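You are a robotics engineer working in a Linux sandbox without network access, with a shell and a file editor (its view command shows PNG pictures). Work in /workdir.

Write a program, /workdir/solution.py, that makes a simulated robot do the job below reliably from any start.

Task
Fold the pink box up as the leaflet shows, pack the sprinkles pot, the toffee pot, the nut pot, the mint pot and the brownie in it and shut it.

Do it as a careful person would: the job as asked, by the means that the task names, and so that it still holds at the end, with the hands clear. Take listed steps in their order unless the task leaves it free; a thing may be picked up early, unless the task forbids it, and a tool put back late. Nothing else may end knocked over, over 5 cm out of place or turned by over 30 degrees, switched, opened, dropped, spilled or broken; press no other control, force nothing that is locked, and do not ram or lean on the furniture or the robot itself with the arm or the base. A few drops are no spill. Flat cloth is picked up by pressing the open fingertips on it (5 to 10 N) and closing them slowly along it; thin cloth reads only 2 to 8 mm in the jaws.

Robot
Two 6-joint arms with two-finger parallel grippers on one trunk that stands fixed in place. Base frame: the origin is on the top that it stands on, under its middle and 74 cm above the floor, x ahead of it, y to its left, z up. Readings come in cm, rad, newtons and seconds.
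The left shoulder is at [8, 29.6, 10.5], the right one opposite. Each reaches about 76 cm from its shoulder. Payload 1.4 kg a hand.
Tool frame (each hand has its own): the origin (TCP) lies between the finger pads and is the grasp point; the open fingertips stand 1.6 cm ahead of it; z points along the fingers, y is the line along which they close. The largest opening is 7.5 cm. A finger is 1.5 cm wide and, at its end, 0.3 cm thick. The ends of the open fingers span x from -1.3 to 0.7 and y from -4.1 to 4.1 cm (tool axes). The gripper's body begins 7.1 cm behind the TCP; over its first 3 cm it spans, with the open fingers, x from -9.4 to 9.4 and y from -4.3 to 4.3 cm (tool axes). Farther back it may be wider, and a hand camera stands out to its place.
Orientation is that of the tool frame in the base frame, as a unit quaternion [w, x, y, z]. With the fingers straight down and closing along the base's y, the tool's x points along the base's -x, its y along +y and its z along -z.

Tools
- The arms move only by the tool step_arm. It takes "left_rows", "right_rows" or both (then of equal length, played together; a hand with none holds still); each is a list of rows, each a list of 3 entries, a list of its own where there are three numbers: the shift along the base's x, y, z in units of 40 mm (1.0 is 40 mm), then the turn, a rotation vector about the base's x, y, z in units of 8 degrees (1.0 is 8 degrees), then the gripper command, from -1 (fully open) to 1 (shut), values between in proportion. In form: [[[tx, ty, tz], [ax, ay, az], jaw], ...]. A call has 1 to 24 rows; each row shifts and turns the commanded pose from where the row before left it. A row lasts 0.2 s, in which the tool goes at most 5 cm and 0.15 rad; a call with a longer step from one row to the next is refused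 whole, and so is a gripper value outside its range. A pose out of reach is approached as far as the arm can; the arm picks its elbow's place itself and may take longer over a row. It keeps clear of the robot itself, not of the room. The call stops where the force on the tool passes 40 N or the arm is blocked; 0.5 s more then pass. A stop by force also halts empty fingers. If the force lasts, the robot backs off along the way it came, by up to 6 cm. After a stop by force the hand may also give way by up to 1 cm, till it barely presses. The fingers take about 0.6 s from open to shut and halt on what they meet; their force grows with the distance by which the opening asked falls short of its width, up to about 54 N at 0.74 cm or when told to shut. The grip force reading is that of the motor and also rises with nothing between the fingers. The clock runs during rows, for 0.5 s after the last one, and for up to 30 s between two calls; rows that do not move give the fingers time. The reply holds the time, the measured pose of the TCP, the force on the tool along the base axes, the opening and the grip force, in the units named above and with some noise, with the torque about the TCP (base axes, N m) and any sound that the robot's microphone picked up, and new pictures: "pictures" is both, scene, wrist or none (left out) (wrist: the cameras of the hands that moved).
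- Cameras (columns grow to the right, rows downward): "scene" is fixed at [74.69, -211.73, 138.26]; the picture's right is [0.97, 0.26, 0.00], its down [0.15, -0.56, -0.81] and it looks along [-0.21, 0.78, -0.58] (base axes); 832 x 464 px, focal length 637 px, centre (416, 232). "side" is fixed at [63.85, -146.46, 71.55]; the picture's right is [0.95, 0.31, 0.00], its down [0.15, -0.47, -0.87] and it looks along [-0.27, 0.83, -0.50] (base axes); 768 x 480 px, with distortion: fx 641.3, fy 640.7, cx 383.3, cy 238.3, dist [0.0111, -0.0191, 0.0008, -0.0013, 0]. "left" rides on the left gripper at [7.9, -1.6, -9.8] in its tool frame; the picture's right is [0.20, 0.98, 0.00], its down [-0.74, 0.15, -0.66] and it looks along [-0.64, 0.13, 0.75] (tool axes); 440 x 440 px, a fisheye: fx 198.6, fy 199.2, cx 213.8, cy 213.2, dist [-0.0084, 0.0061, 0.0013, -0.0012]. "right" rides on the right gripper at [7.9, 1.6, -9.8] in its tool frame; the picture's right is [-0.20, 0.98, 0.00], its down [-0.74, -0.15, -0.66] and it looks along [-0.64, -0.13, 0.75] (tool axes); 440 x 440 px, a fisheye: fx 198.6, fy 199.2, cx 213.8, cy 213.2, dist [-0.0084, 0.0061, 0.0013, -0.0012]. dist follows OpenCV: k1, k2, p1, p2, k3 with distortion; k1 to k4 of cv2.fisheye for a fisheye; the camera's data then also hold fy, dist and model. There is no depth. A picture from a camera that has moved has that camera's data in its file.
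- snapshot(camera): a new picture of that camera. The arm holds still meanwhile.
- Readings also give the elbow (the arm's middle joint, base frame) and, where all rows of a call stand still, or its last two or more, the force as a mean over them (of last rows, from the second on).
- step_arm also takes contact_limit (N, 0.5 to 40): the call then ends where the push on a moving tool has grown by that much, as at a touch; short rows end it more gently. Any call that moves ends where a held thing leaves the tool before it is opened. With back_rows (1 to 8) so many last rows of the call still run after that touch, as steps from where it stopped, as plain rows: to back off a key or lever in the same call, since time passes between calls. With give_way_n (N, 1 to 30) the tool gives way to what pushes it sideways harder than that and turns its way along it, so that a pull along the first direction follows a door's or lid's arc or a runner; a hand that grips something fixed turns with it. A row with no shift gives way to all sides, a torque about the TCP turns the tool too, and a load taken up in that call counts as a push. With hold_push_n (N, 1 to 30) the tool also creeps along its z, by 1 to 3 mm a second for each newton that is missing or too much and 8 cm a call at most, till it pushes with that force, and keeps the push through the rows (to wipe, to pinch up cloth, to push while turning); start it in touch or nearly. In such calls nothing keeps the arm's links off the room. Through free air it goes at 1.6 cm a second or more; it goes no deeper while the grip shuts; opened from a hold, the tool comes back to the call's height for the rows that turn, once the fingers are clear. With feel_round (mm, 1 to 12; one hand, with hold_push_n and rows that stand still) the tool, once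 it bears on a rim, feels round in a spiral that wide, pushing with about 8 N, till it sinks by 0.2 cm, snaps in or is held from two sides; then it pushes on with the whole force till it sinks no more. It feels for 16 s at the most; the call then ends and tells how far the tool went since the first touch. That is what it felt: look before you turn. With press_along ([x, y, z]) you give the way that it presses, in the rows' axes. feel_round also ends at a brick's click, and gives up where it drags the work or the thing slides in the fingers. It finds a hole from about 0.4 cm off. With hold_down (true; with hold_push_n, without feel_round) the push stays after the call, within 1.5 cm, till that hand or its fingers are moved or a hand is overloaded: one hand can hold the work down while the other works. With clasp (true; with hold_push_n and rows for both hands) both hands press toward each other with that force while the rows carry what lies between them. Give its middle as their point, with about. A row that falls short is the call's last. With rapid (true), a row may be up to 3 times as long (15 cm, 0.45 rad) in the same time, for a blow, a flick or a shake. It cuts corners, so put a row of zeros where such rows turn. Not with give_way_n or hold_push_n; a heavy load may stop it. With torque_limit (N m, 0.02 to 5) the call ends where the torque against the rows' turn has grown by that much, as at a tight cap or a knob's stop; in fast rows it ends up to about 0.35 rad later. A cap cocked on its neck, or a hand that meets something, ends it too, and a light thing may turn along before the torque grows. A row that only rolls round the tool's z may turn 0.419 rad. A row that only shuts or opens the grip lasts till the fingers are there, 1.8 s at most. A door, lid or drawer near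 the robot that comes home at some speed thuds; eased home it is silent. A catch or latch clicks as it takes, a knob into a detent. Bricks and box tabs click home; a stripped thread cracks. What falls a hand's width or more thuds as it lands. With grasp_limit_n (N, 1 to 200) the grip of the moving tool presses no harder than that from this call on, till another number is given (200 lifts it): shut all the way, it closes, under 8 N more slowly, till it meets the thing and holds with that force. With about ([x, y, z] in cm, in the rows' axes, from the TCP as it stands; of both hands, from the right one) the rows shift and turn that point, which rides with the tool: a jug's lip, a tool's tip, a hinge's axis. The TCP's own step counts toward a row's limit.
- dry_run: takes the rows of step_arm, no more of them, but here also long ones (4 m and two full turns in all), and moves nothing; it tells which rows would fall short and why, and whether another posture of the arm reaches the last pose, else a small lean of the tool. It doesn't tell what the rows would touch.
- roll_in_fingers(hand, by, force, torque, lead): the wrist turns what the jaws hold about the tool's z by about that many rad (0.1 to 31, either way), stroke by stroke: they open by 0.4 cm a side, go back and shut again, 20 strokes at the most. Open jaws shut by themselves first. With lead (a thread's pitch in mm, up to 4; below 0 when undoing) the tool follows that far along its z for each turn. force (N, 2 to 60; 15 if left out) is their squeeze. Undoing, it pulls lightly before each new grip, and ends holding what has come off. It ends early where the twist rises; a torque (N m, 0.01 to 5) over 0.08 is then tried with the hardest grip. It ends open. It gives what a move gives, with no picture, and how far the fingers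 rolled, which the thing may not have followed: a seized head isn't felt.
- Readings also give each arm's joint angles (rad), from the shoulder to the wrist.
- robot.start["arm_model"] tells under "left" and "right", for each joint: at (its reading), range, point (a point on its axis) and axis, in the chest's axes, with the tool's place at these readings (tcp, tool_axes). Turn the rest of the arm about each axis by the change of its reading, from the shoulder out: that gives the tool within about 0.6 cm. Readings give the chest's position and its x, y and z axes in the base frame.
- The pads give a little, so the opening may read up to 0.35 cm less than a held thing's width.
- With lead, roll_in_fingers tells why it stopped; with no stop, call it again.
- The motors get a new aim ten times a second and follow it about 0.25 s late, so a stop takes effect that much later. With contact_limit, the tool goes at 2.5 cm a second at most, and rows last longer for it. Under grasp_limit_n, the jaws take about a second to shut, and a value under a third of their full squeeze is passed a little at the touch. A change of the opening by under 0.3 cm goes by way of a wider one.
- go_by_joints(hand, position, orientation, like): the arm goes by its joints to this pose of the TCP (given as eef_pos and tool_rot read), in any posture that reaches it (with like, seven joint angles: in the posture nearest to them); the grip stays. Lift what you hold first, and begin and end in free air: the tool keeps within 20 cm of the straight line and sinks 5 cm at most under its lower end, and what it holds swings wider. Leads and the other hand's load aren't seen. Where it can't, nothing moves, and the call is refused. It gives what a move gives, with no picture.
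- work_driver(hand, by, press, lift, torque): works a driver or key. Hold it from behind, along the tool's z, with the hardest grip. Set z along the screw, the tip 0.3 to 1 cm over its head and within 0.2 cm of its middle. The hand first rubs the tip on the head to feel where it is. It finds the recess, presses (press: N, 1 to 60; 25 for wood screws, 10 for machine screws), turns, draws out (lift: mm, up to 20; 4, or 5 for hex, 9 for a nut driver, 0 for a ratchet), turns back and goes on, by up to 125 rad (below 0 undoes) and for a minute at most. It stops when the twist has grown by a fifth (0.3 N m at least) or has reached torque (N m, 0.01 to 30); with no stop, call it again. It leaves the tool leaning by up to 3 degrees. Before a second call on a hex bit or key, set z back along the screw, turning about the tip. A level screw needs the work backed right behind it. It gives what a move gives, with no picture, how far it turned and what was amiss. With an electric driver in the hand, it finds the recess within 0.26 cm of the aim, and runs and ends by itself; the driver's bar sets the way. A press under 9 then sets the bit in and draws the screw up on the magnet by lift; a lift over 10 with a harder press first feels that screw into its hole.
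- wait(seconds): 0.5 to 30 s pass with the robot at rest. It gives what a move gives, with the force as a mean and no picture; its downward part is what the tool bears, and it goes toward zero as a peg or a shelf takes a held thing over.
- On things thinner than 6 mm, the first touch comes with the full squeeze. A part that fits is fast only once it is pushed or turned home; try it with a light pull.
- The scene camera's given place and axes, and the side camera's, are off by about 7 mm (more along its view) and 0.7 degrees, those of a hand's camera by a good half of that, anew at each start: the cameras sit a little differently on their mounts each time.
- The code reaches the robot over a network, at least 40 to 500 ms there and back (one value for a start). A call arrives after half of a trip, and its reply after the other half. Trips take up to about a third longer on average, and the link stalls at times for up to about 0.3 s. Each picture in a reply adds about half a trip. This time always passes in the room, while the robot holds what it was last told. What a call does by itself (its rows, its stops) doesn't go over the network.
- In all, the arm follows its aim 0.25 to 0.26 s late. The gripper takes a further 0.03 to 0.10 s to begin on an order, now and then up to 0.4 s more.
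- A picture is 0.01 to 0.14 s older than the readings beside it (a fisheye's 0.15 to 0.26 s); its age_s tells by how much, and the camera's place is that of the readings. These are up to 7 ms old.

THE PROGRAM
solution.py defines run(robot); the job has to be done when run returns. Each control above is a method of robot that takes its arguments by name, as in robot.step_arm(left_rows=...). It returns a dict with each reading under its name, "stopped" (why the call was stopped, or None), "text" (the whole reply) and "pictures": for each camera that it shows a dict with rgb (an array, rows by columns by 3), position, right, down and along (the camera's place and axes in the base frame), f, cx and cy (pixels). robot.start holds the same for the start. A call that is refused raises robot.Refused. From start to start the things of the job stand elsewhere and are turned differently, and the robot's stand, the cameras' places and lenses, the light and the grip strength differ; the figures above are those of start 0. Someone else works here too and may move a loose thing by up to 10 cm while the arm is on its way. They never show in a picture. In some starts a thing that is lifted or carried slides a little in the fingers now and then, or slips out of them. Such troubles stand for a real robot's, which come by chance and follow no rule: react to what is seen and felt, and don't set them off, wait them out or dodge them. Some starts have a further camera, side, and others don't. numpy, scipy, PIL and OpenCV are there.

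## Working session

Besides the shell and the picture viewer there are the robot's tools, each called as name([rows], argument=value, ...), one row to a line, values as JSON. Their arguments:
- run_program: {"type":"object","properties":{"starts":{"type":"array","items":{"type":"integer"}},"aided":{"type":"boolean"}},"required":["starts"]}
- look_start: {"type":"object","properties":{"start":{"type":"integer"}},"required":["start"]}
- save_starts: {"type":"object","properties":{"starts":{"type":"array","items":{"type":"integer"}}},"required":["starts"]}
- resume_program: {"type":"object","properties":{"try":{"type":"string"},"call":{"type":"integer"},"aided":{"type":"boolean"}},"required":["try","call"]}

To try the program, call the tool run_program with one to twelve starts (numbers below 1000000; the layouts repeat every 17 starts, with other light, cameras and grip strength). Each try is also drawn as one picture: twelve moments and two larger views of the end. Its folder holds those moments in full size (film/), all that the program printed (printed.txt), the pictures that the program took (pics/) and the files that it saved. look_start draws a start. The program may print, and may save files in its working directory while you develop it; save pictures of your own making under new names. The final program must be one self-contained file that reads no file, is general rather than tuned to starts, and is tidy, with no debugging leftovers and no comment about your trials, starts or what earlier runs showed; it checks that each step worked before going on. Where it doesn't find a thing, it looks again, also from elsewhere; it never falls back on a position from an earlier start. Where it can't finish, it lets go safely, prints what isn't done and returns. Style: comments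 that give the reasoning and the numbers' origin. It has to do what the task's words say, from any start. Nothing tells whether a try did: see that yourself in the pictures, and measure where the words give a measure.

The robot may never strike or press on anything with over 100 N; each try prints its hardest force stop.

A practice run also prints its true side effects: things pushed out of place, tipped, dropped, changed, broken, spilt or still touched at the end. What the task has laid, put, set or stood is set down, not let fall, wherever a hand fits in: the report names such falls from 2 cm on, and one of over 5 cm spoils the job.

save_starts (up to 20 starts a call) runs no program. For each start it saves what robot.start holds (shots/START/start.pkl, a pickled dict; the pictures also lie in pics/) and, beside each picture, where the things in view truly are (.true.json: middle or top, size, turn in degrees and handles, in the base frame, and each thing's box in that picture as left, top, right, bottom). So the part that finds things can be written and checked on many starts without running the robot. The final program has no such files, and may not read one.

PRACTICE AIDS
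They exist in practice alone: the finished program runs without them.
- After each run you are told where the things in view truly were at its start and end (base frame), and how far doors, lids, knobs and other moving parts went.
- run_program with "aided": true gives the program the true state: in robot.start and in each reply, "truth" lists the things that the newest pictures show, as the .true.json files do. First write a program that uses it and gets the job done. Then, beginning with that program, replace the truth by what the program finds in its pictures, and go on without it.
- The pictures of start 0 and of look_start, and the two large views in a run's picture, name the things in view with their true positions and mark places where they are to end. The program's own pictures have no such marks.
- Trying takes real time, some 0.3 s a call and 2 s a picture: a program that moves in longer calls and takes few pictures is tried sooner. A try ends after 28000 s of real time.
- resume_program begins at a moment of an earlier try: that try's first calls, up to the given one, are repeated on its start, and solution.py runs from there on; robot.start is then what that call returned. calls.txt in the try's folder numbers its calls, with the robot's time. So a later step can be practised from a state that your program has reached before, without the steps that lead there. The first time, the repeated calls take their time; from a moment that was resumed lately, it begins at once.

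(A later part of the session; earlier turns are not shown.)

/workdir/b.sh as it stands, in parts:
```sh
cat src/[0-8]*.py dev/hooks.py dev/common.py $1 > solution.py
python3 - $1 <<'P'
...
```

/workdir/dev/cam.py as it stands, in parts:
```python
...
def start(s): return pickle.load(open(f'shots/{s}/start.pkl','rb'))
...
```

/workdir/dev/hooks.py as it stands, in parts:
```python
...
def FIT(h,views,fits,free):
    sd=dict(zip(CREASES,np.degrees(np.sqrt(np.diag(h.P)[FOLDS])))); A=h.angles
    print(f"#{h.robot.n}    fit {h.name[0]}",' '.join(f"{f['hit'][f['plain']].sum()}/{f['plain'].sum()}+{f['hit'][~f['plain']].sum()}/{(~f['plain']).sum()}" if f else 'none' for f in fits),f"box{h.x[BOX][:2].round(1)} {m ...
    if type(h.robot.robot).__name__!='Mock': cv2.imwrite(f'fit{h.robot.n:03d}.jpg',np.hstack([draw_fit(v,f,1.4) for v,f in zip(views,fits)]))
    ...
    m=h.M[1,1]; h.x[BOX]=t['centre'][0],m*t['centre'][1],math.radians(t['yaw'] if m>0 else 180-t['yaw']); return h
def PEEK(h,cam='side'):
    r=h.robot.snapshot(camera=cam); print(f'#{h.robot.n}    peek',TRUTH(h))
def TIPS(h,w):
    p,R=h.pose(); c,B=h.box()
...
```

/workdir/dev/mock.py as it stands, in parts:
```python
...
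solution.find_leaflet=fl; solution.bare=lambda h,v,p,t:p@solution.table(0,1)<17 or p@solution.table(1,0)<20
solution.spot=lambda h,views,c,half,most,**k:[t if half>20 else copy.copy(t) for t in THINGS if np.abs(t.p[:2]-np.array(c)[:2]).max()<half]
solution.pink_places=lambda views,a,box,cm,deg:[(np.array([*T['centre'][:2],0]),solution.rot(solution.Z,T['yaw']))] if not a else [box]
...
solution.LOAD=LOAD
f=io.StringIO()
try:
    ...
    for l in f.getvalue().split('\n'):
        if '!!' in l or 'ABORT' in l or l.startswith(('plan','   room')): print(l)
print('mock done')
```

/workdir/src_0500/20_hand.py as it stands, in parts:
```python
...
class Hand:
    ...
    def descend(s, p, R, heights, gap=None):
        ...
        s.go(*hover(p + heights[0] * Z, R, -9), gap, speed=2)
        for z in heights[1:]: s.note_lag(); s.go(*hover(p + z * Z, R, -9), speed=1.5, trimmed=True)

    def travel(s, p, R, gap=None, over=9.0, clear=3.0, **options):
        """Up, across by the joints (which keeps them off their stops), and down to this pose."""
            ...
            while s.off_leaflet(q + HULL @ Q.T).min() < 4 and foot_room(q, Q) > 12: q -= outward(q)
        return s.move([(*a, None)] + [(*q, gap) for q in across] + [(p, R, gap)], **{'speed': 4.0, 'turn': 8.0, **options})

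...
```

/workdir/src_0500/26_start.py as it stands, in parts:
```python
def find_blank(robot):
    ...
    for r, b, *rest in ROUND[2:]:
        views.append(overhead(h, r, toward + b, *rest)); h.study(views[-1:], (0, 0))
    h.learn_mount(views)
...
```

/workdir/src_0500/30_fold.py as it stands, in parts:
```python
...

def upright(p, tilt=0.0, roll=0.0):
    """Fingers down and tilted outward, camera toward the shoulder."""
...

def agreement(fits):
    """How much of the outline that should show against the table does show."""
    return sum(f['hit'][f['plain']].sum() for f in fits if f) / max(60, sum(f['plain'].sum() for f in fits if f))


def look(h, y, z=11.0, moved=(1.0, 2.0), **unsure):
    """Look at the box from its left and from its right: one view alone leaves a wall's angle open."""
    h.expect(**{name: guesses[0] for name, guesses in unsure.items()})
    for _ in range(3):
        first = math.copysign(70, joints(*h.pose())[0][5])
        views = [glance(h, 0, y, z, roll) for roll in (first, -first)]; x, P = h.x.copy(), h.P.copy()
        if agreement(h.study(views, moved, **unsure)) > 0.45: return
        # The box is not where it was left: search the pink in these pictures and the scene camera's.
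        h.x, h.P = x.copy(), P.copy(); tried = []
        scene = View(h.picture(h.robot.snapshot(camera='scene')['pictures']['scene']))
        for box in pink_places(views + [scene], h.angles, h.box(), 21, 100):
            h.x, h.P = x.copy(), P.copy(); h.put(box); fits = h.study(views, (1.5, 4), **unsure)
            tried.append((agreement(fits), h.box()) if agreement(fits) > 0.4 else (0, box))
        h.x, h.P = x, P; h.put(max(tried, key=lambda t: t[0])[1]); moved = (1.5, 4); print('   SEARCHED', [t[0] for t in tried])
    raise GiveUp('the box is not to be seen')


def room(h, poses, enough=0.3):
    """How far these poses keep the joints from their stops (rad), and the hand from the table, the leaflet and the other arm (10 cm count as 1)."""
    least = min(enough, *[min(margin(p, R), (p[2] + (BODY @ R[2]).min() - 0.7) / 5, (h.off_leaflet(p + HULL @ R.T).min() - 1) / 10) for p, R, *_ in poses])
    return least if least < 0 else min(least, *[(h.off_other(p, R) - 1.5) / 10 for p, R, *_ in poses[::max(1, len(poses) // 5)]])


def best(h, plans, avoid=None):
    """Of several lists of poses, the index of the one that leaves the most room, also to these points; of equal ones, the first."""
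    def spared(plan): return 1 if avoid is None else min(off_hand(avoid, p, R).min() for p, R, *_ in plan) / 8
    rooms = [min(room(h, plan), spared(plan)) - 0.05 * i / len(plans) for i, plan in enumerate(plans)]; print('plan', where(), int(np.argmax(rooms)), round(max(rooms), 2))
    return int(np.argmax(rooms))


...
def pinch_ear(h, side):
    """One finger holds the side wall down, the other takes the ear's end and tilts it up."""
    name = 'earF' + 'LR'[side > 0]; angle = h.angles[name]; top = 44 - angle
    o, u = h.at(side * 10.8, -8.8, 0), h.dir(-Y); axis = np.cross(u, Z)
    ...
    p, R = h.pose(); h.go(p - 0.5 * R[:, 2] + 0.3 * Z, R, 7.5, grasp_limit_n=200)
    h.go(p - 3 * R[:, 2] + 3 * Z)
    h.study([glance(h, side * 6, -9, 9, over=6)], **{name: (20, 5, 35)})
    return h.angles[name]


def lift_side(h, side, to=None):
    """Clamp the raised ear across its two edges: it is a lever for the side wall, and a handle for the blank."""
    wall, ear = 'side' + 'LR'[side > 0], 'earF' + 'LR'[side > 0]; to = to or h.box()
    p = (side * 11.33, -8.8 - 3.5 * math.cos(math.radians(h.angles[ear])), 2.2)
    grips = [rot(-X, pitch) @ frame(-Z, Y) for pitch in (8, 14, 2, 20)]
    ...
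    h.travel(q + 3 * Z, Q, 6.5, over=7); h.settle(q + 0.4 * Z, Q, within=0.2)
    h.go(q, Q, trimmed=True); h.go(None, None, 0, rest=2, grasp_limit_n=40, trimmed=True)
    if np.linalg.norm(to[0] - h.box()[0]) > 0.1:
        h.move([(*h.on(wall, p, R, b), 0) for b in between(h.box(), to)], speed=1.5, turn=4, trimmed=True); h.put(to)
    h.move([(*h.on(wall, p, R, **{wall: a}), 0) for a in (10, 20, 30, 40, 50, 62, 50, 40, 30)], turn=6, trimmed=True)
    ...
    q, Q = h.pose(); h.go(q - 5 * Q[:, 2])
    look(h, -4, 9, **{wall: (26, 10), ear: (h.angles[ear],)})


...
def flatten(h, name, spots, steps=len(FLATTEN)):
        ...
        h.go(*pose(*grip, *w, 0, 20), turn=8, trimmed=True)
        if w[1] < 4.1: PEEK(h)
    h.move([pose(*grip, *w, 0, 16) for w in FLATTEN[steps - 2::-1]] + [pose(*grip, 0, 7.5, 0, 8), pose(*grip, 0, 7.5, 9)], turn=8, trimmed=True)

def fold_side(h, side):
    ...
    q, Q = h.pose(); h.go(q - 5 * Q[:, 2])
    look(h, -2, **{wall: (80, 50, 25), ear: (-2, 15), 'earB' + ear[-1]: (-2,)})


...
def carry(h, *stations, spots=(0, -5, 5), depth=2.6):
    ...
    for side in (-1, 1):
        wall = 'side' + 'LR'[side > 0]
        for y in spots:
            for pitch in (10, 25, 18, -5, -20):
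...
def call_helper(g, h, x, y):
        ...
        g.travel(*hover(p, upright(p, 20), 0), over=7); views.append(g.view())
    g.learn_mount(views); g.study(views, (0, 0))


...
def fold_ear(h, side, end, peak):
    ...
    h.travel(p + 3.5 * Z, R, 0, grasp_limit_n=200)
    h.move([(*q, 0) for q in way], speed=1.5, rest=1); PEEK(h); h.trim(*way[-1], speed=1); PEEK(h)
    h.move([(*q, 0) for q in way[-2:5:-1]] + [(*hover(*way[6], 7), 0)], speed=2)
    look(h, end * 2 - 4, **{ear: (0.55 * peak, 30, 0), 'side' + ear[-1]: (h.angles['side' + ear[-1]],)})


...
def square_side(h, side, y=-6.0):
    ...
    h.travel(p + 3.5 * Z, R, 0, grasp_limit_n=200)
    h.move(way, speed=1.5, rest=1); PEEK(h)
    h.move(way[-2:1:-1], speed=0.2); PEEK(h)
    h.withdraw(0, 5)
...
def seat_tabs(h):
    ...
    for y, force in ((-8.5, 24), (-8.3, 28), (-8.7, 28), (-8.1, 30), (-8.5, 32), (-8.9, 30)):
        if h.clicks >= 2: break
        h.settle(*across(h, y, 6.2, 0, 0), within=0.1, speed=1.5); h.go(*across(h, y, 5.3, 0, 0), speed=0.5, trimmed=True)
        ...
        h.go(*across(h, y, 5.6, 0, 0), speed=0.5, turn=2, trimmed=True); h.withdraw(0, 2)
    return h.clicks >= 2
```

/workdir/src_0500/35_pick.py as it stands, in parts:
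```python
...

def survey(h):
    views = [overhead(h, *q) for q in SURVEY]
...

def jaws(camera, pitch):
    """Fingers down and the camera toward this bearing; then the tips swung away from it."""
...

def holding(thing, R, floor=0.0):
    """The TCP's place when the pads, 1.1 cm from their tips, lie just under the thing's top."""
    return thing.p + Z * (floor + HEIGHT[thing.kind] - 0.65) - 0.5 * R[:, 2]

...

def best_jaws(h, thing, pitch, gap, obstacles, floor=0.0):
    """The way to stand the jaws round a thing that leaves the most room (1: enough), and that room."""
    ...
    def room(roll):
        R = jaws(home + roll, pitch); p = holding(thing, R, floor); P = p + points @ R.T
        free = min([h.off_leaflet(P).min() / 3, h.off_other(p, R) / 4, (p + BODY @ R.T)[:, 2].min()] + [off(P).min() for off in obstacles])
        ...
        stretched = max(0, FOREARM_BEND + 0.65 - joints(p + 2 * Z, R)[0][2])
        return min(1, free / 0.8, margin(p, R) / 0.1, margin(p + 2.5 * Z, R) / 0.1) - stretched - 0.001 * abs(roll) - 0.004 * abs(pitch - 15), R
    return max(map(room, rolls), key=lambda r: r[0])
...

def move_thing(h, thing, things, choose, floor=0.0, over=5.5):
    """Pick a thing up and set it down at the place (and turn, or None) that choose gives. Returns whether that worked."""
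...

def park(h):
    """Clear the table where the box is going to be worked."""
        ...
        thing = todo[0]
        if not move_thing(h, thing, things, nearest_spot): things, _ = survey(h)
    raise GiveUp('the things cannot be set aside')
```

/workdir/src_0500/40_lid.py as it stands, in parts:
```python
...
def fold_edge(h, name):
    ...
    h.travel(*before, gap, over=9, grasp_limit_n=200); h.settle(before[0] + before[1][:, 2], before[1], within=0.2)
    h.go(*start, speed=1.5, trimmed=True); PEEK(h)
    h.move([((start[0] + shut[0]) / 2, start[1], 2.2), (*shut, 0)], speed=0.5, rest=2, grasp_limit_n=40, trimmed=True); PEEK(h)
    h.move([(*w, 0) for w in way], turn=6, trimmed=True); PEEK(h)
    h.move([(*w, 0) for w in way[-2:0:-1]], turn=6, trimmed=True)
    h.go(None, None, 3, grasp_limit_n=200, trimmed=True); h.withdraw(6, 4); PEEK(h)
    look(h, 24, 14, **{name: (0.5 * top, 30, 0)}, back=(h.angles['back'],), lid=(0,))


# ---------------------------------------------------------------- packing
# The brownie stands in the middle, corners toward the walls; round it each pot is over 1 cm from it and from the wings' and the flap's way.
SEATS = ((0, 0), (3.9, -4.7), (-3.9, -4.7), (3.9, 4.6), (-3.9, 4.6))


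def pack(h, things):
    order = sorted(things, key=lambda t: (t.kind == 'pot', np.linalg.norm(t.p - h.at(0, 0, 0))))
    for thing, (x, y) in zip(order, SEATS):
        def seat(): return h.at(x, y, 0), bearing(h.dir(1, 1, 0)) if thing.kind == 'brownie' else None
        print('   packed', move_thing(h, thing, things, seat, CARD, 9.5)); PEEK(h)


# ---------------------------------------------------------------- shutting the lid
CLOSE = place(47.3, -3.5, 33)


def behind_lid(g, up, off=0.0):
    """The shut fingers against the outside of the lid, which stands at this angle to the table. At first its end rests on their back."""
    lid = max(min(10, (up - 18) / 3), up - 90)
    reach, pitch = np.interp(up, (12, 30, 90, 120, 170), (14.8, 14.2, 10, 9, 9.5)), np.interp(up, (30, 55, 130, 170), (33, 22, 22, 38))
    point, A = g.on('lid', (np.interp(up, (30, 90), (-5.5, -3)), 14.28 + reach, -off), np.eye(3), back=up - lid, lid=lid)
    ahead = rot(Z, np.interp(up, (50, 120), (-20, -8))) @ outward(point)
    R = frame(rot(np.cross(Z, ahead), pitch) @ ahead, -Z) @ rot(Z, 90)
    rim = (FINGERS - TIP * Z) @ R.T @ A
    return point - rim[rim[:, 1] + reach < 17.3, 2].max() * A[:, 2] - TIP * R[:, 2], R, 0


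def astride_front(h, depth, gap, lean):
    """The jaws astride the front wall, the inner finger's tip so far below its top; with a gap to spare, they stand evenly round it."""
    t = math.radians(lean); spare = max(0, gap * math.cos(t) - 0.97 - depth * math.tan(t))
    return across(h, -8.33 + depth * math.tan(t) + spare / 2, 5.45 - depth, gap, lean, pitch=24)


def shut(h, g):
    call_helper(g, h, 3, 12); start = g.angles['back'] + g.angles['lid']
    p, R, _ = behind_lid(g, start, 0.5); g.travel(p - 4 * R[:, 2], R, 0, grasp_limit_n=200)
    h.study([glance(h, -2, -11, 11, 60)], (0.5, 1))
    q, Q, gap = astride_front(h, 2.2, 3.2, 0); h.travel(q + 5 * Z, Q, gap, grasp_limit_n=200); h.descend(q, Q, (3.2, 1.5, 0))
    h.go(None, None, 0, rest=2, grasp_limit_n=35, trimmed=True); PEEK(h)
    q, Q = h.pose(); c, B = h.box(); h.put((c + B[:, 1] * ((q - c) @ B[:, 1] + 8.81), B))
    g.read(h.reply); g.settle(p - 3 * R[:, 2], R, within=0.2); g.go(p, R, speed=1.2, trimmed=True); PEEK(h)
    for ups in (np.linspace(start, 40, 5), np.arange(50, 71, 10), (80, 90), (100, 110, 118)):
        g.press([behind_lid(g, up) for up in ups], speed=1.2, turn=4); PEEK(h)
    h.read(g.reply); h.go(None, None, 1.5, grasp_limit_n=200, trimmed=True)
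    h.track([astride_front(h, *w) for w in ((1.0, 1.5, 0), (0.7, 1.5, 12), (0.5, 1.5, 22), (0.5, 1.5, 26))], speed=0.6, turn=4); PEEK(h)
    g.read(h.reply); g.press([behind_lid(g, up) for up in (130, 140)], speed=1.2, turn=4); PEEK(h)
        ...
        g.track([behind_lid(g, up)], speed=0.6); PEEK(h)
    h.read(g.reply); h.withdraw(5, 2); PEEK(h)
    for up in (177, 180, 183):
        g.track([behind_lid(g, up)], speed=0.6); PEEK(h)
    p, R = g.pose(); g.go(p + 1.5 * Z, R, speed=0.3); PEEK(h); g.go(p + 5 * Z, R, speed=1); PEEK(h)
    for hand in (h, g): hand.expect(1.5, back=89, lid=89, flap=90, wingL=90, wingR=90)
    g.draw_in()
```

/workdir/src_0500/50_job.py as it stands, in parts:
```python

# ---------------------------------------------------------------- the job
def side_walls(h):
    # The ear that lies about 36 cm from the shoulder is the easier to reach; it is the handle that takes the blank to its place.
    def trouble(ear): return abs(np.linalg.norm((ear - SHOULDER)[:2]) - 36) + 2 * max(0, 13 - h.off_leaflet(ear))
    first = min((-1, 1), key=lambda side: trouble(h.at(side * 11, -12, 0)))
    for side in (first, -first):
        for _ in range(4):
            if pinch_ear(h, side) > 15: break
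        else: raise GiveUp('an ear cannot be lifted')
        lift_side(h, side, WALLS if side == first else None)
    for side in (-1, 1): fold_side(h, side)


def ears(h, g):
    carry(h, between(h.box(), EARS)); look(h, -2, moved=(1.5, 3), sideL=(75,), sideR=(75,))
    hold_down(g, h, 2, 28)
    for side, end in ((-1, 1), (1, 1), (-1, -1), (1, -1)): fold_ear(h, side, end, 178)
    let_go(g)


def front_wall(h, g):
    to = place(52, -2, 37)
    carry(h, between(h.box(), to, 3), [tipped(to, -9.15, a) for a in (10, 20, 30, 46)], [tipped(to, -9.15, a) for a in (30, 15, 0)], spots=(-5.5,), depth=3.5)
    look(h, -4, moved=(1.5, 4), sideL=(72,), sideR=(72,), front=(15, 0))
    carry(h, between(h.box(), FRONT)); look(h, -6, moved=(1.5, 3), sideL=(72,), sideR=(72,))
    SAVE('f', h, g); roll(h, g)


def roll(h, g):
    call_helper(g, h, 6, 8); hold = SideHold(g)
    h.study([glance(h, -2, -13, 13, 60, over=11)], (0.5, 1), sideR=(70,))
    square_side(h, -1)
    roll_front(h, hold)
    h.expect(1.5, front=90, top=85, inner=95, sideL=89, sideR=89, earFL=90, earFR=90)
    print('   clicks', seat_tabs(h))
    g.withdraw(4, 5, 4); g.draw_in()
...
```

```bash
cd /workdir && python3 - <<'E'
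def sub(p,*pairs):
    s=open(p).read()
    for a,b in pairs:
        assert s.count(a)==1,(p,a,s.count(a)); s=s.replace(a,b)
    open(p,'w').write(s)
def cut(p,a,b,new):
    s=open(p).read(); i=s.index(a); j=s.index(b,i) if b else len(s); open(p,'w').write(s[:i]+new+s[j:])
F='src/30_fold.py'
cut(F,'def agreement(','def room(h','''def agreement(fits):
    """How much of the model's edges does show, over the least that a true fit gives (so 1 and more is good)."""
    fits = [f for f in fits if f]
    if not fits: return 0
    hit, plain = (np.concatenate([f[key] for f in fits]) for key in ('hit', 'plain'))
    # A true fit finds 70 % of the outline against the table and 45 % of the rest, a false one 15 %.
    each = [f['hit'].mean() / 0.22 for f in fits if len(f['hit']) > 80]
    return min(each + [(hit * (1 + plain)).sum() / max(40, np.where(plain, 1.2, 0.28).sum())])


def locate(h, views, moved, **unsure):
    """Fit the box to these views. If it is not where it was left, search the pink in them and in the scene camera's. Returns whether it was there."""
    h.expect(**{name: guesses[0] for name, guesses in unsure.items()}); x, P = h.x.copy(), h.P.copy()
    if agreement(h.study(views, moved, **unsure)) > 1: return True
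    h.x, h.P = x.copy(), P.copy(); tried = []
    scene = View(h.picture(h.robot.snapshot(camera='scene')['pictures']['scene']))
    for box in pink_places(views[-1:] + [scene], h.angles, h.box(), 21, 100):
        h.x, h.P = x.copy(), P.copy(); h.put(box); good = agreement(h.study(views[-1:], (1.5, 4), **unsure))
        tried.append((good, h.box()) if good > 0.9 else (0, box))
    h.x, h.P = x, P; h.put(max(tried, key=lambda t: t[0])[1]); h.loosen(1.0, 3); print('   SEARCHED', [t[0] for t in tried])
    return False


def look(h, y, z=11.0, moved=(1.0, 2.0), **unsure):
    """Look at the box from its left and from its right: one view alone leaves a wall's angle open."""
    h.expect(**{name: guesses[0] for name, guesses in unsure.items()})
    for again in range(3):
        first = math.copysign(70, joints(*h.pose())[0][5])
        views = [glance(h, 0, y, z + 2 * again, roll) for roll in (first, -first)]
        if locate(h, views, moved, **unsure): return views
    raise GiveUp('the box is not to be seen')


''')
sub(F,('''    h.go(p - 3 * R[:, 2] + 3 * Z)
    h.study([glance(h, side * 6, -9, 9, over=6)], **{name: (20, 5, 35)})
    return h.angles[name]
''','''    h.go(p - 3 * R[:, 2] + 3 * Z)
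'''),
('''def lift_side(h, side, to=None):''','''def lift_side(h, side, to):'''),
("""'earF' + 'LR'[side > 0]; to = to or h.box()""","""'earF' + 'LR'[side > 0]"""),
("""    if np.linalg.norm(to[0] - h.box()[0]) > 0.1:
        h.move([(*h.on(wall, p, R, b), 0) for b in between(h.box(), to)], speed=1.5, turn=4, trimmed=True); h.put(to)""",
"""    h.move([(*h.on(wall, p, R, b), 0) for b in between(h.box(), to)], speed=1.5, turn=4, trimmed=True) if not stands(h, to, 0.1) else None; h.put(to)"""),
("""    look(h, -4, 9, **{wall: (26, 10), ear: (h.angles[ear],)})
""",""),
("""    wall, ear = 'side' + 'LR'[side > 0], 'earF' + 'LR'[side > 0]
    up =""","""    wall = 'side' + 'LR'[side > 0]
    up ="""),
("""    look(h, -2, **{wall: (80, 50, 25), ear: (-2, 15), 'earB' + ear[-1]: (-2,)})
""",""),
("""    look(h, end * 2 - 4, **{ear: (0.55 * peak, 30, 0), 'side' + ear[-1]: (h.angles['side' + ear[-1]],)})
""",""),
("speed=1.5, rest=1); PEEK(h); h.trim(*way[-1], speed=1); PEEK(h)","speed=1.5, rest=1); h.trim(*way[-1], speed=1); PEEK(h)"),
("        if w[1] < 4.1: PEEK(h)\n","    PEEK(h)\n"),
("    g.learn_mount(views); g.study(views, (0, 0))\n","    g.learn_mount(views); x, P = g.x.copy(), g.P.copy()\n    if agreement(g.study(views, (0, 0))) < 0.8:\n        g.x, g.P = x, P\n        raise Stopped('the other hand does not find the box')\n"),
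("def upright(p,","""def stands(h, box, cm=2.5):
    \"\"\"Whether the box is at this place, give or take so much at its middle and at the lid's end.\"\"\"
    return all(np.linalg.norm(h.at(0, y, 0) - box[0] - y * box[1][:, 1]) < cm for y in (0, 22))


def upright(p,"""),
("    h.move(way, speed=1.5, rest=1); PEEK(h)\n    h.move(way[-2:1:-1], speed=0.2); PEEK(h)","    h.move(way, speed=1.5, rest=1)\n    h.move(way[-2:1:-1], speed=0.2); PEEK(h)"),
("        if h.clicks >= 2: break","        if h.clicks + h.other.clicks >= 2: break"),
("    return h.clicks >= 2","    return h.clicks + h.other.clicks >= 2"),
)
sub(F,("""    h.move([(*h.on(wall, p, R, b), 0) for b in between(h.box(), to)], speed=1.5, turn=4, trimmed=True) if not stands(h, to, 0.1) else None; h.put(to)""",
"""    if not stands(h, to, 0.1):
        h.move([(*h.on(wall, p, R, b), 0) for b in between(h.box(), to)], speed=1.5, turn=4, trimmed=True); h.put(to)"""))
sub('src/20_hand.py',("""        return s.move([(*a, None)] + [(*q, gap) for q in across] + [(p, R, gap)], **{'speed': 4.0, 'turn': 8.0, **options})""",
"""        why = s.move([(*a, None)] + [(*q, gap) for q in across] + [(p, R, gap)], **{'speed': 4.0, 'turn': 8.0, 'may_stop': True, **options})
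        # Where one row fell short, the rest of the way is planned anew from there.
        if why == 'out of reach' and again: s.travel(p, R, gap, over, clear, again - 1, **options)
        elif why: raise Stopped(why)"""),
("over=9.0, clear=3.0, **options):","over=9.0, clear=3.0, again=2, **options):"))
sub('src/26_start.py',("h.study(views[-1:], (0, 0))","locate(h, views[-1:], (0, 0))"))
L='src/40_lid.py'
sub(L,("""    look(h, 24, 14, **{name: (0.5 * top, 30, 0)}, back=(h.angles['back'],), lid=(0,))
""",""),("trimmed=True); PEEK(h)\n    h.move([((start","trimmed=True)\n    h.move([((start"),("grasp_limit_n=40, trimmed=True); PEEK(h)","grasp_limit_n=40, trimmed=True)"),("h.withdraw(6, 4); PEEK(h)","h.withdraw(6, 4)"))
cut(L,'# The brownie stands in','# ---------------------------------------------------------------- shutting','''# The brownie stands in the middle, corners toward the walls; round it each pot is over 1 cm from it and from the wings' and the flap's way.
SEATS = {'brownie': ((0, 0.7),), 'pot': ((3.9, -4.0), (-3.9, -4.0), (3.9, 5.2), (-3.9, 5.2))}


def in_box(h, thing):
    c, B = h.box(); return (B.T @ (thing.p - c))[:2]


def seated(h, thing):
    return min(np.linalg.norm(in_box(h, thing) - seat) for seat in SEATS[thing.kind]) < 2.3


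def out_of_the_way(h, thing):
    """The flap swings in to y = -7.3 and the wings to x = 7.6; a pot is 2.3 cm in radius."""
    x, y = in_box(h, thing); return seated(h, thing) and abs(x) < 5.1 and y > -4.8


def take_stock(h):
    """Where the five things are: in the box, or else on the table."""
    views = look(h, 0, 12); things = spot(h, views, h.at(0, 0, 0), 9, KIT); print('   stock', [(t.kind, in_box(h, t), round(t.score, 2)) for t in things])
    return things if len(things) == 5 else survey(h, views)[0]


def pack(h, things, fine):
    """Set the things on their seats, till a look into the box shows all of them fine there."""
    def seat():
        free = [h.at(x, y, 0) for x, y in SEATS[thing.kind]]
        # The seat with the most room round it; of free ones, the first.
        goal = max(free, key=lambda p: min([6.5] + [np.linalg.norm(p - o.p) for o in things if o is not thing and o.kind == 'pot']))
        return goal, bearing(h.dir(1, 1, 0)) if thing.kind == 'brownie' else None
    for _ in range(5):
        for thing in sorted((t for t in things if not fine(h, t)), key=lambda t: (t.kind == 'pot', np.linalg.norm(in_box(h, t)))):
            if not attempt(h, move_thing, thing, things, seat, 9.5): break
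        things = take_stock(h)
        if all(fine(h, t) for t in things): return things
    raise GiveUp('the things cannot all be packed')


''')
P='src/35_pick.py'
cut(P,'def survey(h):','def jaws(','''def survey(h, views=()):
    """All five things, and the views that show them. If one is missing, the hand looks from other places too."""
    views = list(views)
    for aside_by, higher in ((0, 0), (-11, 3), (9, 6)):
        views += [overhead(h, r, b + aside_by, z + higher, tilt) for r, b, z, tilt in SURVEY]
        if h.leaflet[2] > 25: find_leaflet(h, views)
        things = spot(h, views, (35, -30), 56, KIT); print('   survey', things)
        if len(things) == 5: return things, views
    raise GiveUp('not all five things are to be seen')


''')
cut(P,'def move_thing(','def park(','''def floor_at(h, p):
    c, B = h.box(); return CARD if np.abs(B.T @ (p - c)).max() < 9 else 0.0


def move_thing(h, thing, things, choose, over=5.5):
    """Pick a thing up and set it down at the place (and turn, or None) that choose gives."""
    obstacles = [lambda P, o=o: off_thing(P, o) for o in things if o is not thing] + [h.off_card()]
    def plan():
        goal, turn = choose(); there = Thing('pot' if turn is None else thing.kind, goal, turn or 0.0)
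        ways = [(best_jaws(h, thing, pitch, wide, obstacles), best_jaws(h, there, pitch, SIZE[thing.kind] + 1, obstacles))
                for pitch in range(0, 55, 5)]
        (a, R), (b, Q) = max(ways, key=lambda w: min(w[0][0], w[1][0]) + 0.1 * (w[0][0] + w[1][0])); print('   room', round(a, 2), round(b, 2))
        return R, Q, goal
    for _ in range(4):
        wide, was = SIZE[thing.kind] + (1.7 if floor_at(h, thing.p) else 2.2), thing.p
        R = plan()[0]; h.travel(*hover(holding(h, thing, R), R, 7.2 if floor_at(h, was) else 4.4), 7.5, over=over, grasp_limit_n=200)
        if not refind(h, thing, things): raise Stopped(f'a {thing.kind} is not where it was')
        if np.linalg.norm(thing.p - was) < 1.5: break
    R, Q, goal = plan(); p = holding(h, thing, R)
    if floor_at(h, thing.p): h.go(*hover(p, R, 6.5), wide)
    h.descend(p, R, (2.2, 0.9, 0), wide)
    h.go(None, None, 0, rest=2, grasp_limit_n=SQUEEZE[thing.kind], trimmed=True)
    if abs(h.opening - SIZE[thing.kind]) > 0.9: raise Stopped(f'the jaws have missed a {thing.kind}')
    high = (h.pose()[0] - p)[2]
    # Where something has got under it, it goes back to where it stood.
    for place, Q in ((goal, Q), (thing.p, R)):
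        thing.p, thing.turn, R = place, thing.turn + bearing(Q[:, 0]) - bearing(R[:, 0]), Q; p = holding(h, thing, Q) + high * Z
        h.travel(*hover(p, Q, over), over=over, clear=5); h.descend(p, Q, (over - 2.2, 2.2, 0.9, 0))
        if h.pose()[0][2] < p[2] + 1.2: break
    held = abs(h.opening - SIZE[thing.kind]) < 0.9
    h.go(None, None, SIZE[thing.kind] + 1, rest=1, grasp_limit_n=200, trimmed=True); h.go(*hover(p, Q, over - 1.5), speed=2, trimmed=True)
    if thing.p is not goal or not held: raise Stopped(f'a {thing.kind} has not got to its place')


''')
sub(P,("def holding(thing, R, floor=0.0):","def holding(h, thing, R):"),("Z * (floor + HEIGHT","Z * (floor_at(h, thing.p) + HEIGHT"),
("gap, obstacles, floor=0.0):","gap, obstacles):"),("holding(thing, R, floor); P","holding(h, thing, R); P"),
("if not move_thing(h, thing, things, nearest_spot):","if not attempt(h, move_thing, thing, things, nearest_spot):"),
("""        return min(1, free / 0.8,""","""        free = min(free, h.off_leaflet(p + SKIN @ R.T).min() / 1.5)
        return min(1, free / 0.8,"""))
sub(L,("for up in (177, 180, 183):\n        g.track([behind_lid(g, up)], speed=0.6); PEEK(h)","g.track([behind_lid(g, up) for up in (177, 180, 183, 186)], speed=0.6); PEEK(h)"),
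("speed=0.3); PEEK(h); g.go(p + 5 * Z, R, speed=1); PEEK(h)\n    for hand in (h, g): hand.expect(1.5, back=89, lid=89, flap=90, wingL=90, wingR=90)\n","speed=0.3); g.go(p + 5 * Z, R, speed=1)\n"),
("def shut(h, g):\n    call_helper(g, h, 3, 12);","def shut(h):\n    g = h.other; call_helper(g, h, 3, 12);"),
("g.go(p, R, speed=1.2, trimmed=True); PEEK(h)\n    for ups in (np.linspace(start, 40, 5), np.arange(50, 71, 10), (80, 90), (100, 110, 118)):\n        g.press([behind_lid(g, up) for up in ups], speed=1.2, turn=4); PEEK(h)",
 "g.go(p, R, speed=1.2, trimmed=True)\n    g.move([behind_lid(g, up) for up in (*np.linspace(start, 40, 5), *range(50, 111, 10), 118)], speed=1.2, turn=4, trimmed=True); PEEK(h)"),
("speed=1.2, turn=4); PEEK(h)\n    for up in (150, 155, 160, 165, 170, 173):\n        g.track([behind_lid(g, up)], speed=0.6); PEEK(h)","speed=1.2, turn=4)\n    g.track([behind_lid(g, up) for up in (150, 155, 160, 165, 170, 173)], speed=0.6); PEEK(h)"),
("h.withdraw(5, 2); PEEK(h)","h.withdraw(5, 2)"))
open('src/50_job.py','w').write('''
# ---------------------------------------------------------------- the job
def get_clear(h):
    """Let go, and lift both hands off whatever they touch."""
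    for hand in (h, h.other):
        hand.read(hand.reply)
        if lowest(*hand.pose()) < 9:
            hand.go(*hand.pose(), min(7.5, hand.opening + 1.3), rest=1, grasp_limit_n=200, may_stop=True)
            hand.withdraw(3, 7, may_stop=True)
    if np.linalg.norm((h.other.pose()[0] - SHOULDER)[:2]) > 32: h.other.draw_in()


def attempt(h, step, *more, **options):
    """Whether a step ran to its end. If not, the hands are clear again."""
    try:
        step(h, *more, **options)
        return True
    except Stopped as why:
        print(f'FAILED {step.__name__} was stopped: {why}'); PEEK(h); get_clear(h)
        return False


def work(h, name, step, good, least, y, z=11.0, moved=(1.0, 2.0), **unsure):
    """Do a step (function and arguments) and look, till this crease rests at a good angle. Less than the least will not do."""
    for _ in range(3):
        if h.angles[name] > good: return
        attempt(h, *step); look(h, y, z, moved, **unsure)
    if h.angles[name] < least: raise GiveUp(f'the crease {name} rests at only {h.angles[name]:.0f} degrees')


def bring(h, goal, via=None, y=-2, **options):
    """Slide the box to this place."""
    for _ in range(4):
        if stands(h, goal): return
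        attempt(h, carry, between(h.box(), via, 3) + between(via, goal) if via else between(h.box(), goal), **options); via = None
        look(h, y, 11.5, (1.5, 3), **{wall: (h.angles[wall],) for wall in ('sideL', 'sideR') if h.angles['inner'] < 45})
    if not stands(h, goal, 4): raise GiveUp('the box cannot be moved')


def side_walls(h):
    look(h, -4, 9)
    # The ear that lies about 36 cm from the shoulder is the easier to reach; it is the handle that takes the blank to its place.
    def trouble(ear): return abs(np.linalg.norm((ear - SHOULDER)[:2]) - 36) + 2 * max(0, 13 - h.off_leaflet(ear))
    first = min((-1, 1), key=lambda side: trouble(h.at(side * 11, -12, 0)))
    for side in (first, -first):
        wall, ear = 'side' + 'LR'[side > 0], 'earF' + 'LR'[side > 0]
        for _ in range(8):
            if h.angles[wall] > 15: break
            if h.angles[ear] > 15:
                attempt(h, lift_side, side, h.box() if stands(h, WALLS) else WALLS)
                look(h, -4, 9, **{wall: (26, 10, 0), ear: (h.angles[ear],)})
            else:
                attempt(h, pinch_ear, side); unsure = {ear: (20, 5, 35)}
                if not locate(h, [glance(h, side * 6, -9, 9, over=6)], (1, 2), **unsure): look(h, -4, 9, **unsure)
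        if h.angles[wall] < 15: raise GiveUp('a side wall cannot be lifted')
    for side, n in ((-1, 'L'), (1, 'R')):
        work(h, 'side' + n, (fold_side, side), 64, 58, -2, **{'side' + n: (80, 50, 25), 'earF' + n: (-2, 15), 'earB' + n: (-2,)})


def ears(h):
    names = {'ear' + 'FB'[end > 0] + 'LR'[side > 0]: (side, end) for end in (1, -1) for side in (-1, 1)}
    def fold_ears(h):
        hold_down(h.other, h, 2, 28)
        for ear, (side, end) in names.items():
            for _ in range(2):
                if h.angles[ear] > 78: break
                fold_ear(h, side, end, 178); wall = 'side' + ear[-1]
                look(h, end * 2 - 4, **{ear: (95, 60, 30, 0), wall: (h.angles[wall],)})
        let_go(h.other)
    for _ in range(3):
        bring(h, EARS)
        if not attempt(h, fold_ears): look(h, -4, moved=(1.5, 3), **{ear: (h.angles[ear], 95, 50) for ear in names})
        if min(h.angles[ear] for ear in names) > 72: return
    raise GiveUp('an ear does not stay folded in')


def tilt_front(h):
    to = place(52, -2, 37)
    carry(h, between(h.box(), to, 3), [tipped(to, -9.15, a) for a in (10, 20, 30, 46)], [tipped(to, -9.15, a) for a in (30, 15, 0)], spots=(-5.5,), depth=3.5)


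def roll(h):
    g = h.other; call_helper(g, h, 6, 8); hold = SideHold(g)
    h.study([glance(h, -2, -13, 13, 60, over=11)], (0.5, 1), sideR=(70,))
    square_side(h, -1)
    roll_front(h, hold)
    h.expect(1.5, front=90, top=85, inner=95, sideL=89, sideR=89, earFL=90, earFR=90)
    if not seat_tabs(h): raise Stopped('the tabs do not click home')
    g.withdraw(4, 5, 4); g.draw_in()
    h.expect(0.3, front=89.5, top=89, inner=91, sideL=89.5, sideR=89.5, earFL=90, earFR=90)


def front_wall(h):
    work(h, 'front', (tilt_front,), 9, 6, -4, 11, (1.5, 4), sideL=(72,), sideR=(72,), front=(15, 0))
    bring(h, FRONT, y=-6); SAVE('roll', h, h.other)
    if not attempt(h, roll): raise GiveUp('the front wall cannot be rolled over')
    look(h, -2, moved=(1.5, 3))


def tilt_lid(h):
    via = place(68, -8, 45); way = between(h.box(), FAR) if stands(h, FAR, 6) else between(h.box(), via) + between(via, FAR)
    carry(h, way, *tilt_back(FAR, 67), spots=(-3, -1, -5), depth=3.3)


def lid_edges(h):
    bring(h, EARS)
    work(h, 'back', (tilt_lid,), 12, 9, 20, 15, (1.5, 3), back=(18, 30, 0), lid=(0,)); SAVE('far', h, h.other)
    # The flap is finished first, since the hand that flattens it would meet an upright wing.
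    for names in (['flap'], ['wingL', 'wingR']):
        for name in names:
            if not stands(h, FAR, 4): bring(h, FAR, y=18)
            work(h, name, (fold_edge, name), 45, 40, 24, 14, **{name: (64, 30, 0)}, back=(15,), lid=(0,))
        for name in names:
            spots = ((0, 0), (3, 0), (-3, 0)) if name == 'flap' else ((0, 23), (0, 26))
            work(h, name, (flatten, name, spots, 8), 85, 78, 24, 14, **{name: (90, 70)}, back=(15,))


def shut_lid(h):
    bring(h, CLOSE, place(74, -3, 42), 2, spots=(0.6,))
    things = take_stock(h)
    if not all(out_of_the_way(h, t) for t in things): pack(h, things, out_of_the_way)
    SAVE('close', h, h.other, things=[])
    attempt(h, shut)
    look(h, 0, 13, (1.5, 3), lid=(90, 50), back=(87,))
    if h.angles['back'] + h.angles['lid'] < 170: raise GiveUp('the lid does not stay shut')


def whole_job(h):
    things = park(h); SAVE('parked', h, h.other, things=things)
    side_walls(h); SAVE('sides', h, h.other)
    ears(h); SAVE('ears', h, h.other)
    front_wall(h); SAVE('tray', h, h.other)
    lid_edges(h); SAVE('edges', h, h.other)
    h.other.draw_in(15); look(h, 0, 12); pack(h, things, seated); SAVE('packed', h, h.other, things=[])
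    shut_lid(h)
    print('DONE')
''')
sub('dev/hooks.py',("def PEEK(h,cam='side'):\n    r=","def PEEK(h,cam='side'):\n    if cam not in h.robot.start['pictures']: cam='scene'\n    r="),
("""for f in fits),f"box""","""for f in fits),f"A={agreement(fits):.1f} box"""))
E
cat > dev/full.py <<'E'
def job(robot):
    robot=Counted(robot); h=find_blank(robot); whole_job(h); PEEK(h,'scene')
E
python3 - <<'E'
p='/workdir/dev/mock.py'; s=open(p).read()
s=s.replace("solution.spot=lambda h,views,c,half,most,**k:[t if half>20 else","solution.spot=lambda h,views,c,half,most,**k:[t if half>20 or half==9 else")
s=s.replace("if np.abs(t.p[:2]-np.array(c)[:2]).max()<half]","if np.abs(t.p[:2]-np.array(c)[:2]).max()<half+2*(half==9)]")
s=s.replace("f=io.StringIO()","""C0=solution.carry
def carry(h,*a,**k):
    c,B=h.box(); C0(h,*a,**k); d,D=h.box()
    for t in THINGS:
        if np.abs(B.T@(t.p-c)).max()<9: t.p=d+D@B.T@(t.p-c)
solution.carry=carry; solution.seat_tabs0=solution.seat_tabs
solution.seat_tabs=lambda h:solution.seat_tabs0(h) or True
f=io.StringIO()""")
s=s.replace("'!!' in l or 'ABORT' in l or l.startswith(('plan','   room'))","'!!' in l or 'ABORT' in l or l.startswith(('plan','   room','FAILED','DONE','==='))")
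open(p,'w').write(s)
E
sh b.sh dev/full.py && time python3 dev/mock.py 9 2>&1 | cut -c1-170
```

```text
   room 0.99 1.0
   room 0.99 1.0
FAILED move_thing was stopped: a pot has not got to its place
   room 0.88 0.88
   room 0.88 0.88
FAILED move_thing was stopped: a pot has not got to its place
   room 0.94 0.94
   room 0.94 0.94
FAILED move_thing was stopped: a pot has not got to its place
   room 0.96 0.94
   room 0.96 0.94
FAILED move_thing was stopped: a pot has not got to its place
   room 0.88 0.88
   room 0.88 0.88
FAILED move_thing was stopped: a brownie has not got to its place
=== saved parked at call 162
plan pinch_ear:936 7 0.27
plan lift_side:952 0 0.3
plan pinch_ear:936 0 0.3
   !! low -2.84 pinch_ear:943
plan lift_side:952 0 0.3
plan fold_side:1004 0 0.13
plan fold_side:1004 0 0.13
=== saved sides at call 237
plan carry:1033 0 0.3
   !! margin -0.02 row 17 of 34 fold_ear:1098 [-0.53 -1.    2.33  0.83  1.71 -0.55] [ 0.07  0.03  0.   -0.01 -0.02 -0.01  0.01  0.04] [ 20.73 -43.82  20.14]
=== saved ears at call 301
plan carry:1033 2 -0.01
   !! margin -0.02 row 12 of 13 carry:1037 [-0.78  0.78  1.11  1.55  1.36  0.21] [ 0.38  0.29  0.19  0.09 -0.02] [ 33.74 -51.28   6.16]
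plan carry:1033 44 0.16
=== saved roll at call 325
plan __init__:1143 0 0.13
   !! leaflet 1.1 4 [ 2.  -4.3 -7.1] 25 18 8 of 7 left stand:1150
   !! other arm 2.9 row 0 of 1 right step:1182
   !! other arm 2.6 row 0 of 1 right step:1182
   !! other arm 2.9 row 0 of 2 right roll_front:1196
   !! other arm 2.7 row 3 of 4 right roll_front:1196
   !! other arm 2.8 row 0 of 4 right roll_front:1196
   !! other arm 2.7 row 3 of 4 right roll_front:1196
   !! other arm 2.8 row 0 of 4 right roll_front:1196
   !! other arm 2.7 row 3 of 4 right roll_front:1196
   !! other arm 2.1 row 0 of 1 right roll_front:1200
   !! other arm 2.6 row 0 of 1 right roll_front:1200
   !! other arm 2.6 row 1 of 2 right roll_front:1209
   !! other arm 2.2 row 0 of 1 right seat_tabs:1216
   !! other arm 2.2 row 0 of 2 right seat_tabs:1216
   !! other arm 2.3 row 1 of 4 right seat_tabs:1217
   !! other arm 2.2 row 2 of 5 right seat_tabs:1218
   !! other arm 2.2 row 0 of 2 right seat_tabs:1218
   !! other arm 2.0 row 0 of 1 right seat_tabs:1216
   !! other arm 2.1 row 0 of 2 right seat_tabs:1216
   !! other arm 2.1 row 1 of 5 right seat_tabs:1217
   !! other arm 2.1 row 3 of 6 right seat_tabs:1218
   !! other arm 2.0 row 0 of 2 right seat_tabs:1218
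   !! other arm 2.4 row 0 of 1 right seat_tabs:1216
   !! other arm 2.4 row 0 of 2 right seat_tabs:1216
   !! other arm 2.5 row 1 of 5 right seat_tabs:1217
   !! other arm 2.4 row 2 of 5 right seat_tabs:1218
   !! other arm 2.4 row 0 of 2 right seat_tabs:1218
   !! other arm 1.8 row 0 of 1 right seat_tabs:1216
   !! other arm 1.9 row 0 of 2 right seat_tabs:1216
   !! other arm 1.9 row 0 of 5 right seat_tabs:1217
   !! other arm 1.9 row 4 of 6 right seat_tabs:1218
   !! other arm 1.8 row 0 of 2 right seat_tabs:1218
   !! other arm 2.2 row 0 of 1 right seat_tabs:1216
   !! other arm 2.2 row 0 of 2 right seat_tabs:1216
   !! other arm 2.3 row 1 of 6 right seat_tabs:1217
   !! other arm 2.2 row 3 of 6 right seat_tabs:1218
   !! other arm 2.2 row 0 of 2 right seat_tabs:1218
   !! other arm 2.6 row 0 of 1 right seat_tabs:1216
   !! other arm 2.6 row 0 of 2 right seat_tabs:1216
   !! other arm 2.6 row 1 of 5 right seat_tabs:1217
   !! other arm 2.6 row 3 of 6 right seat_tabs:1218
   !! other arm 2.6 row 0 of 2 right seat_tabs:1218
=== saved tray at call 439
plan carry:1033 30 0.27
plan carry:1033 12 0.19
=== saved far at call 463
plan fold_edge:1367 20 0.09
plan (124, 3, 15, 1)
plan flatten:989 18 0.09
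plan fold_edge:1367 84 0.17
plan (130, np.float64(22.0), -33, 1)
plan fold_edge:1367 141 0.08
plan (120, np.float64(-22.0), 40, -1)
plan flatten:989 0 0.3
plan flatten:989 1 0.3
=== saved edges at call 562
   room -0.06 0.86
   room -0.06 0.86
FAILED move_thing was stopped: a brownie has not got to its place
   room 0.9 0.87
   room 0.9 0.87
FAILED move_thing was stopped: a pot has not got to its place
   room 0.88 0.75
   room 0.88 0.75
FAILED move_thing was stopped: a pot has not got to its place
   room 0.94 0.58
   room 0.94 0.58
FAILED move_thing was stopped: a pot has not got to its place
   room 0.88 0.58
   !! other arm 2.6 row 16 of 17 right move_thing:1305
   room 0.88 0.58
   !! other arm 2.6 row 0 of 1 right move_thing:1310
   !! other arm 2.7 row 0 of 1 right move_thing:1310
   !! other arm 2.8 row 0 of 1 right move_thing:1310
   !! other arm 2.8 row 0 of 1 right move_thing:1311
   !! other arm 3.0 row 0 of 41 right move_thing:1317
FAILED move_thing was stopped: a pot has not got to its place
=== saved packed at call 712
plan carry:1033 12 0.27
=== saved close at call 729
   !! other arm 2.7 row 2 of 3 left shut:1449
   !! other arm 2.6 row 1 of 2 left shut:1449
   !! other arm 2.6 row 0 of 2 left shut:1449
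   !! other arm 2.7 row 0 of 2 left shut:1449
   !! other arm 2.8 row 0 of 2 left shut:1449
DONE
mock done
real	0m53.079s
user	0m52.492s
sys	0m0.631s
```

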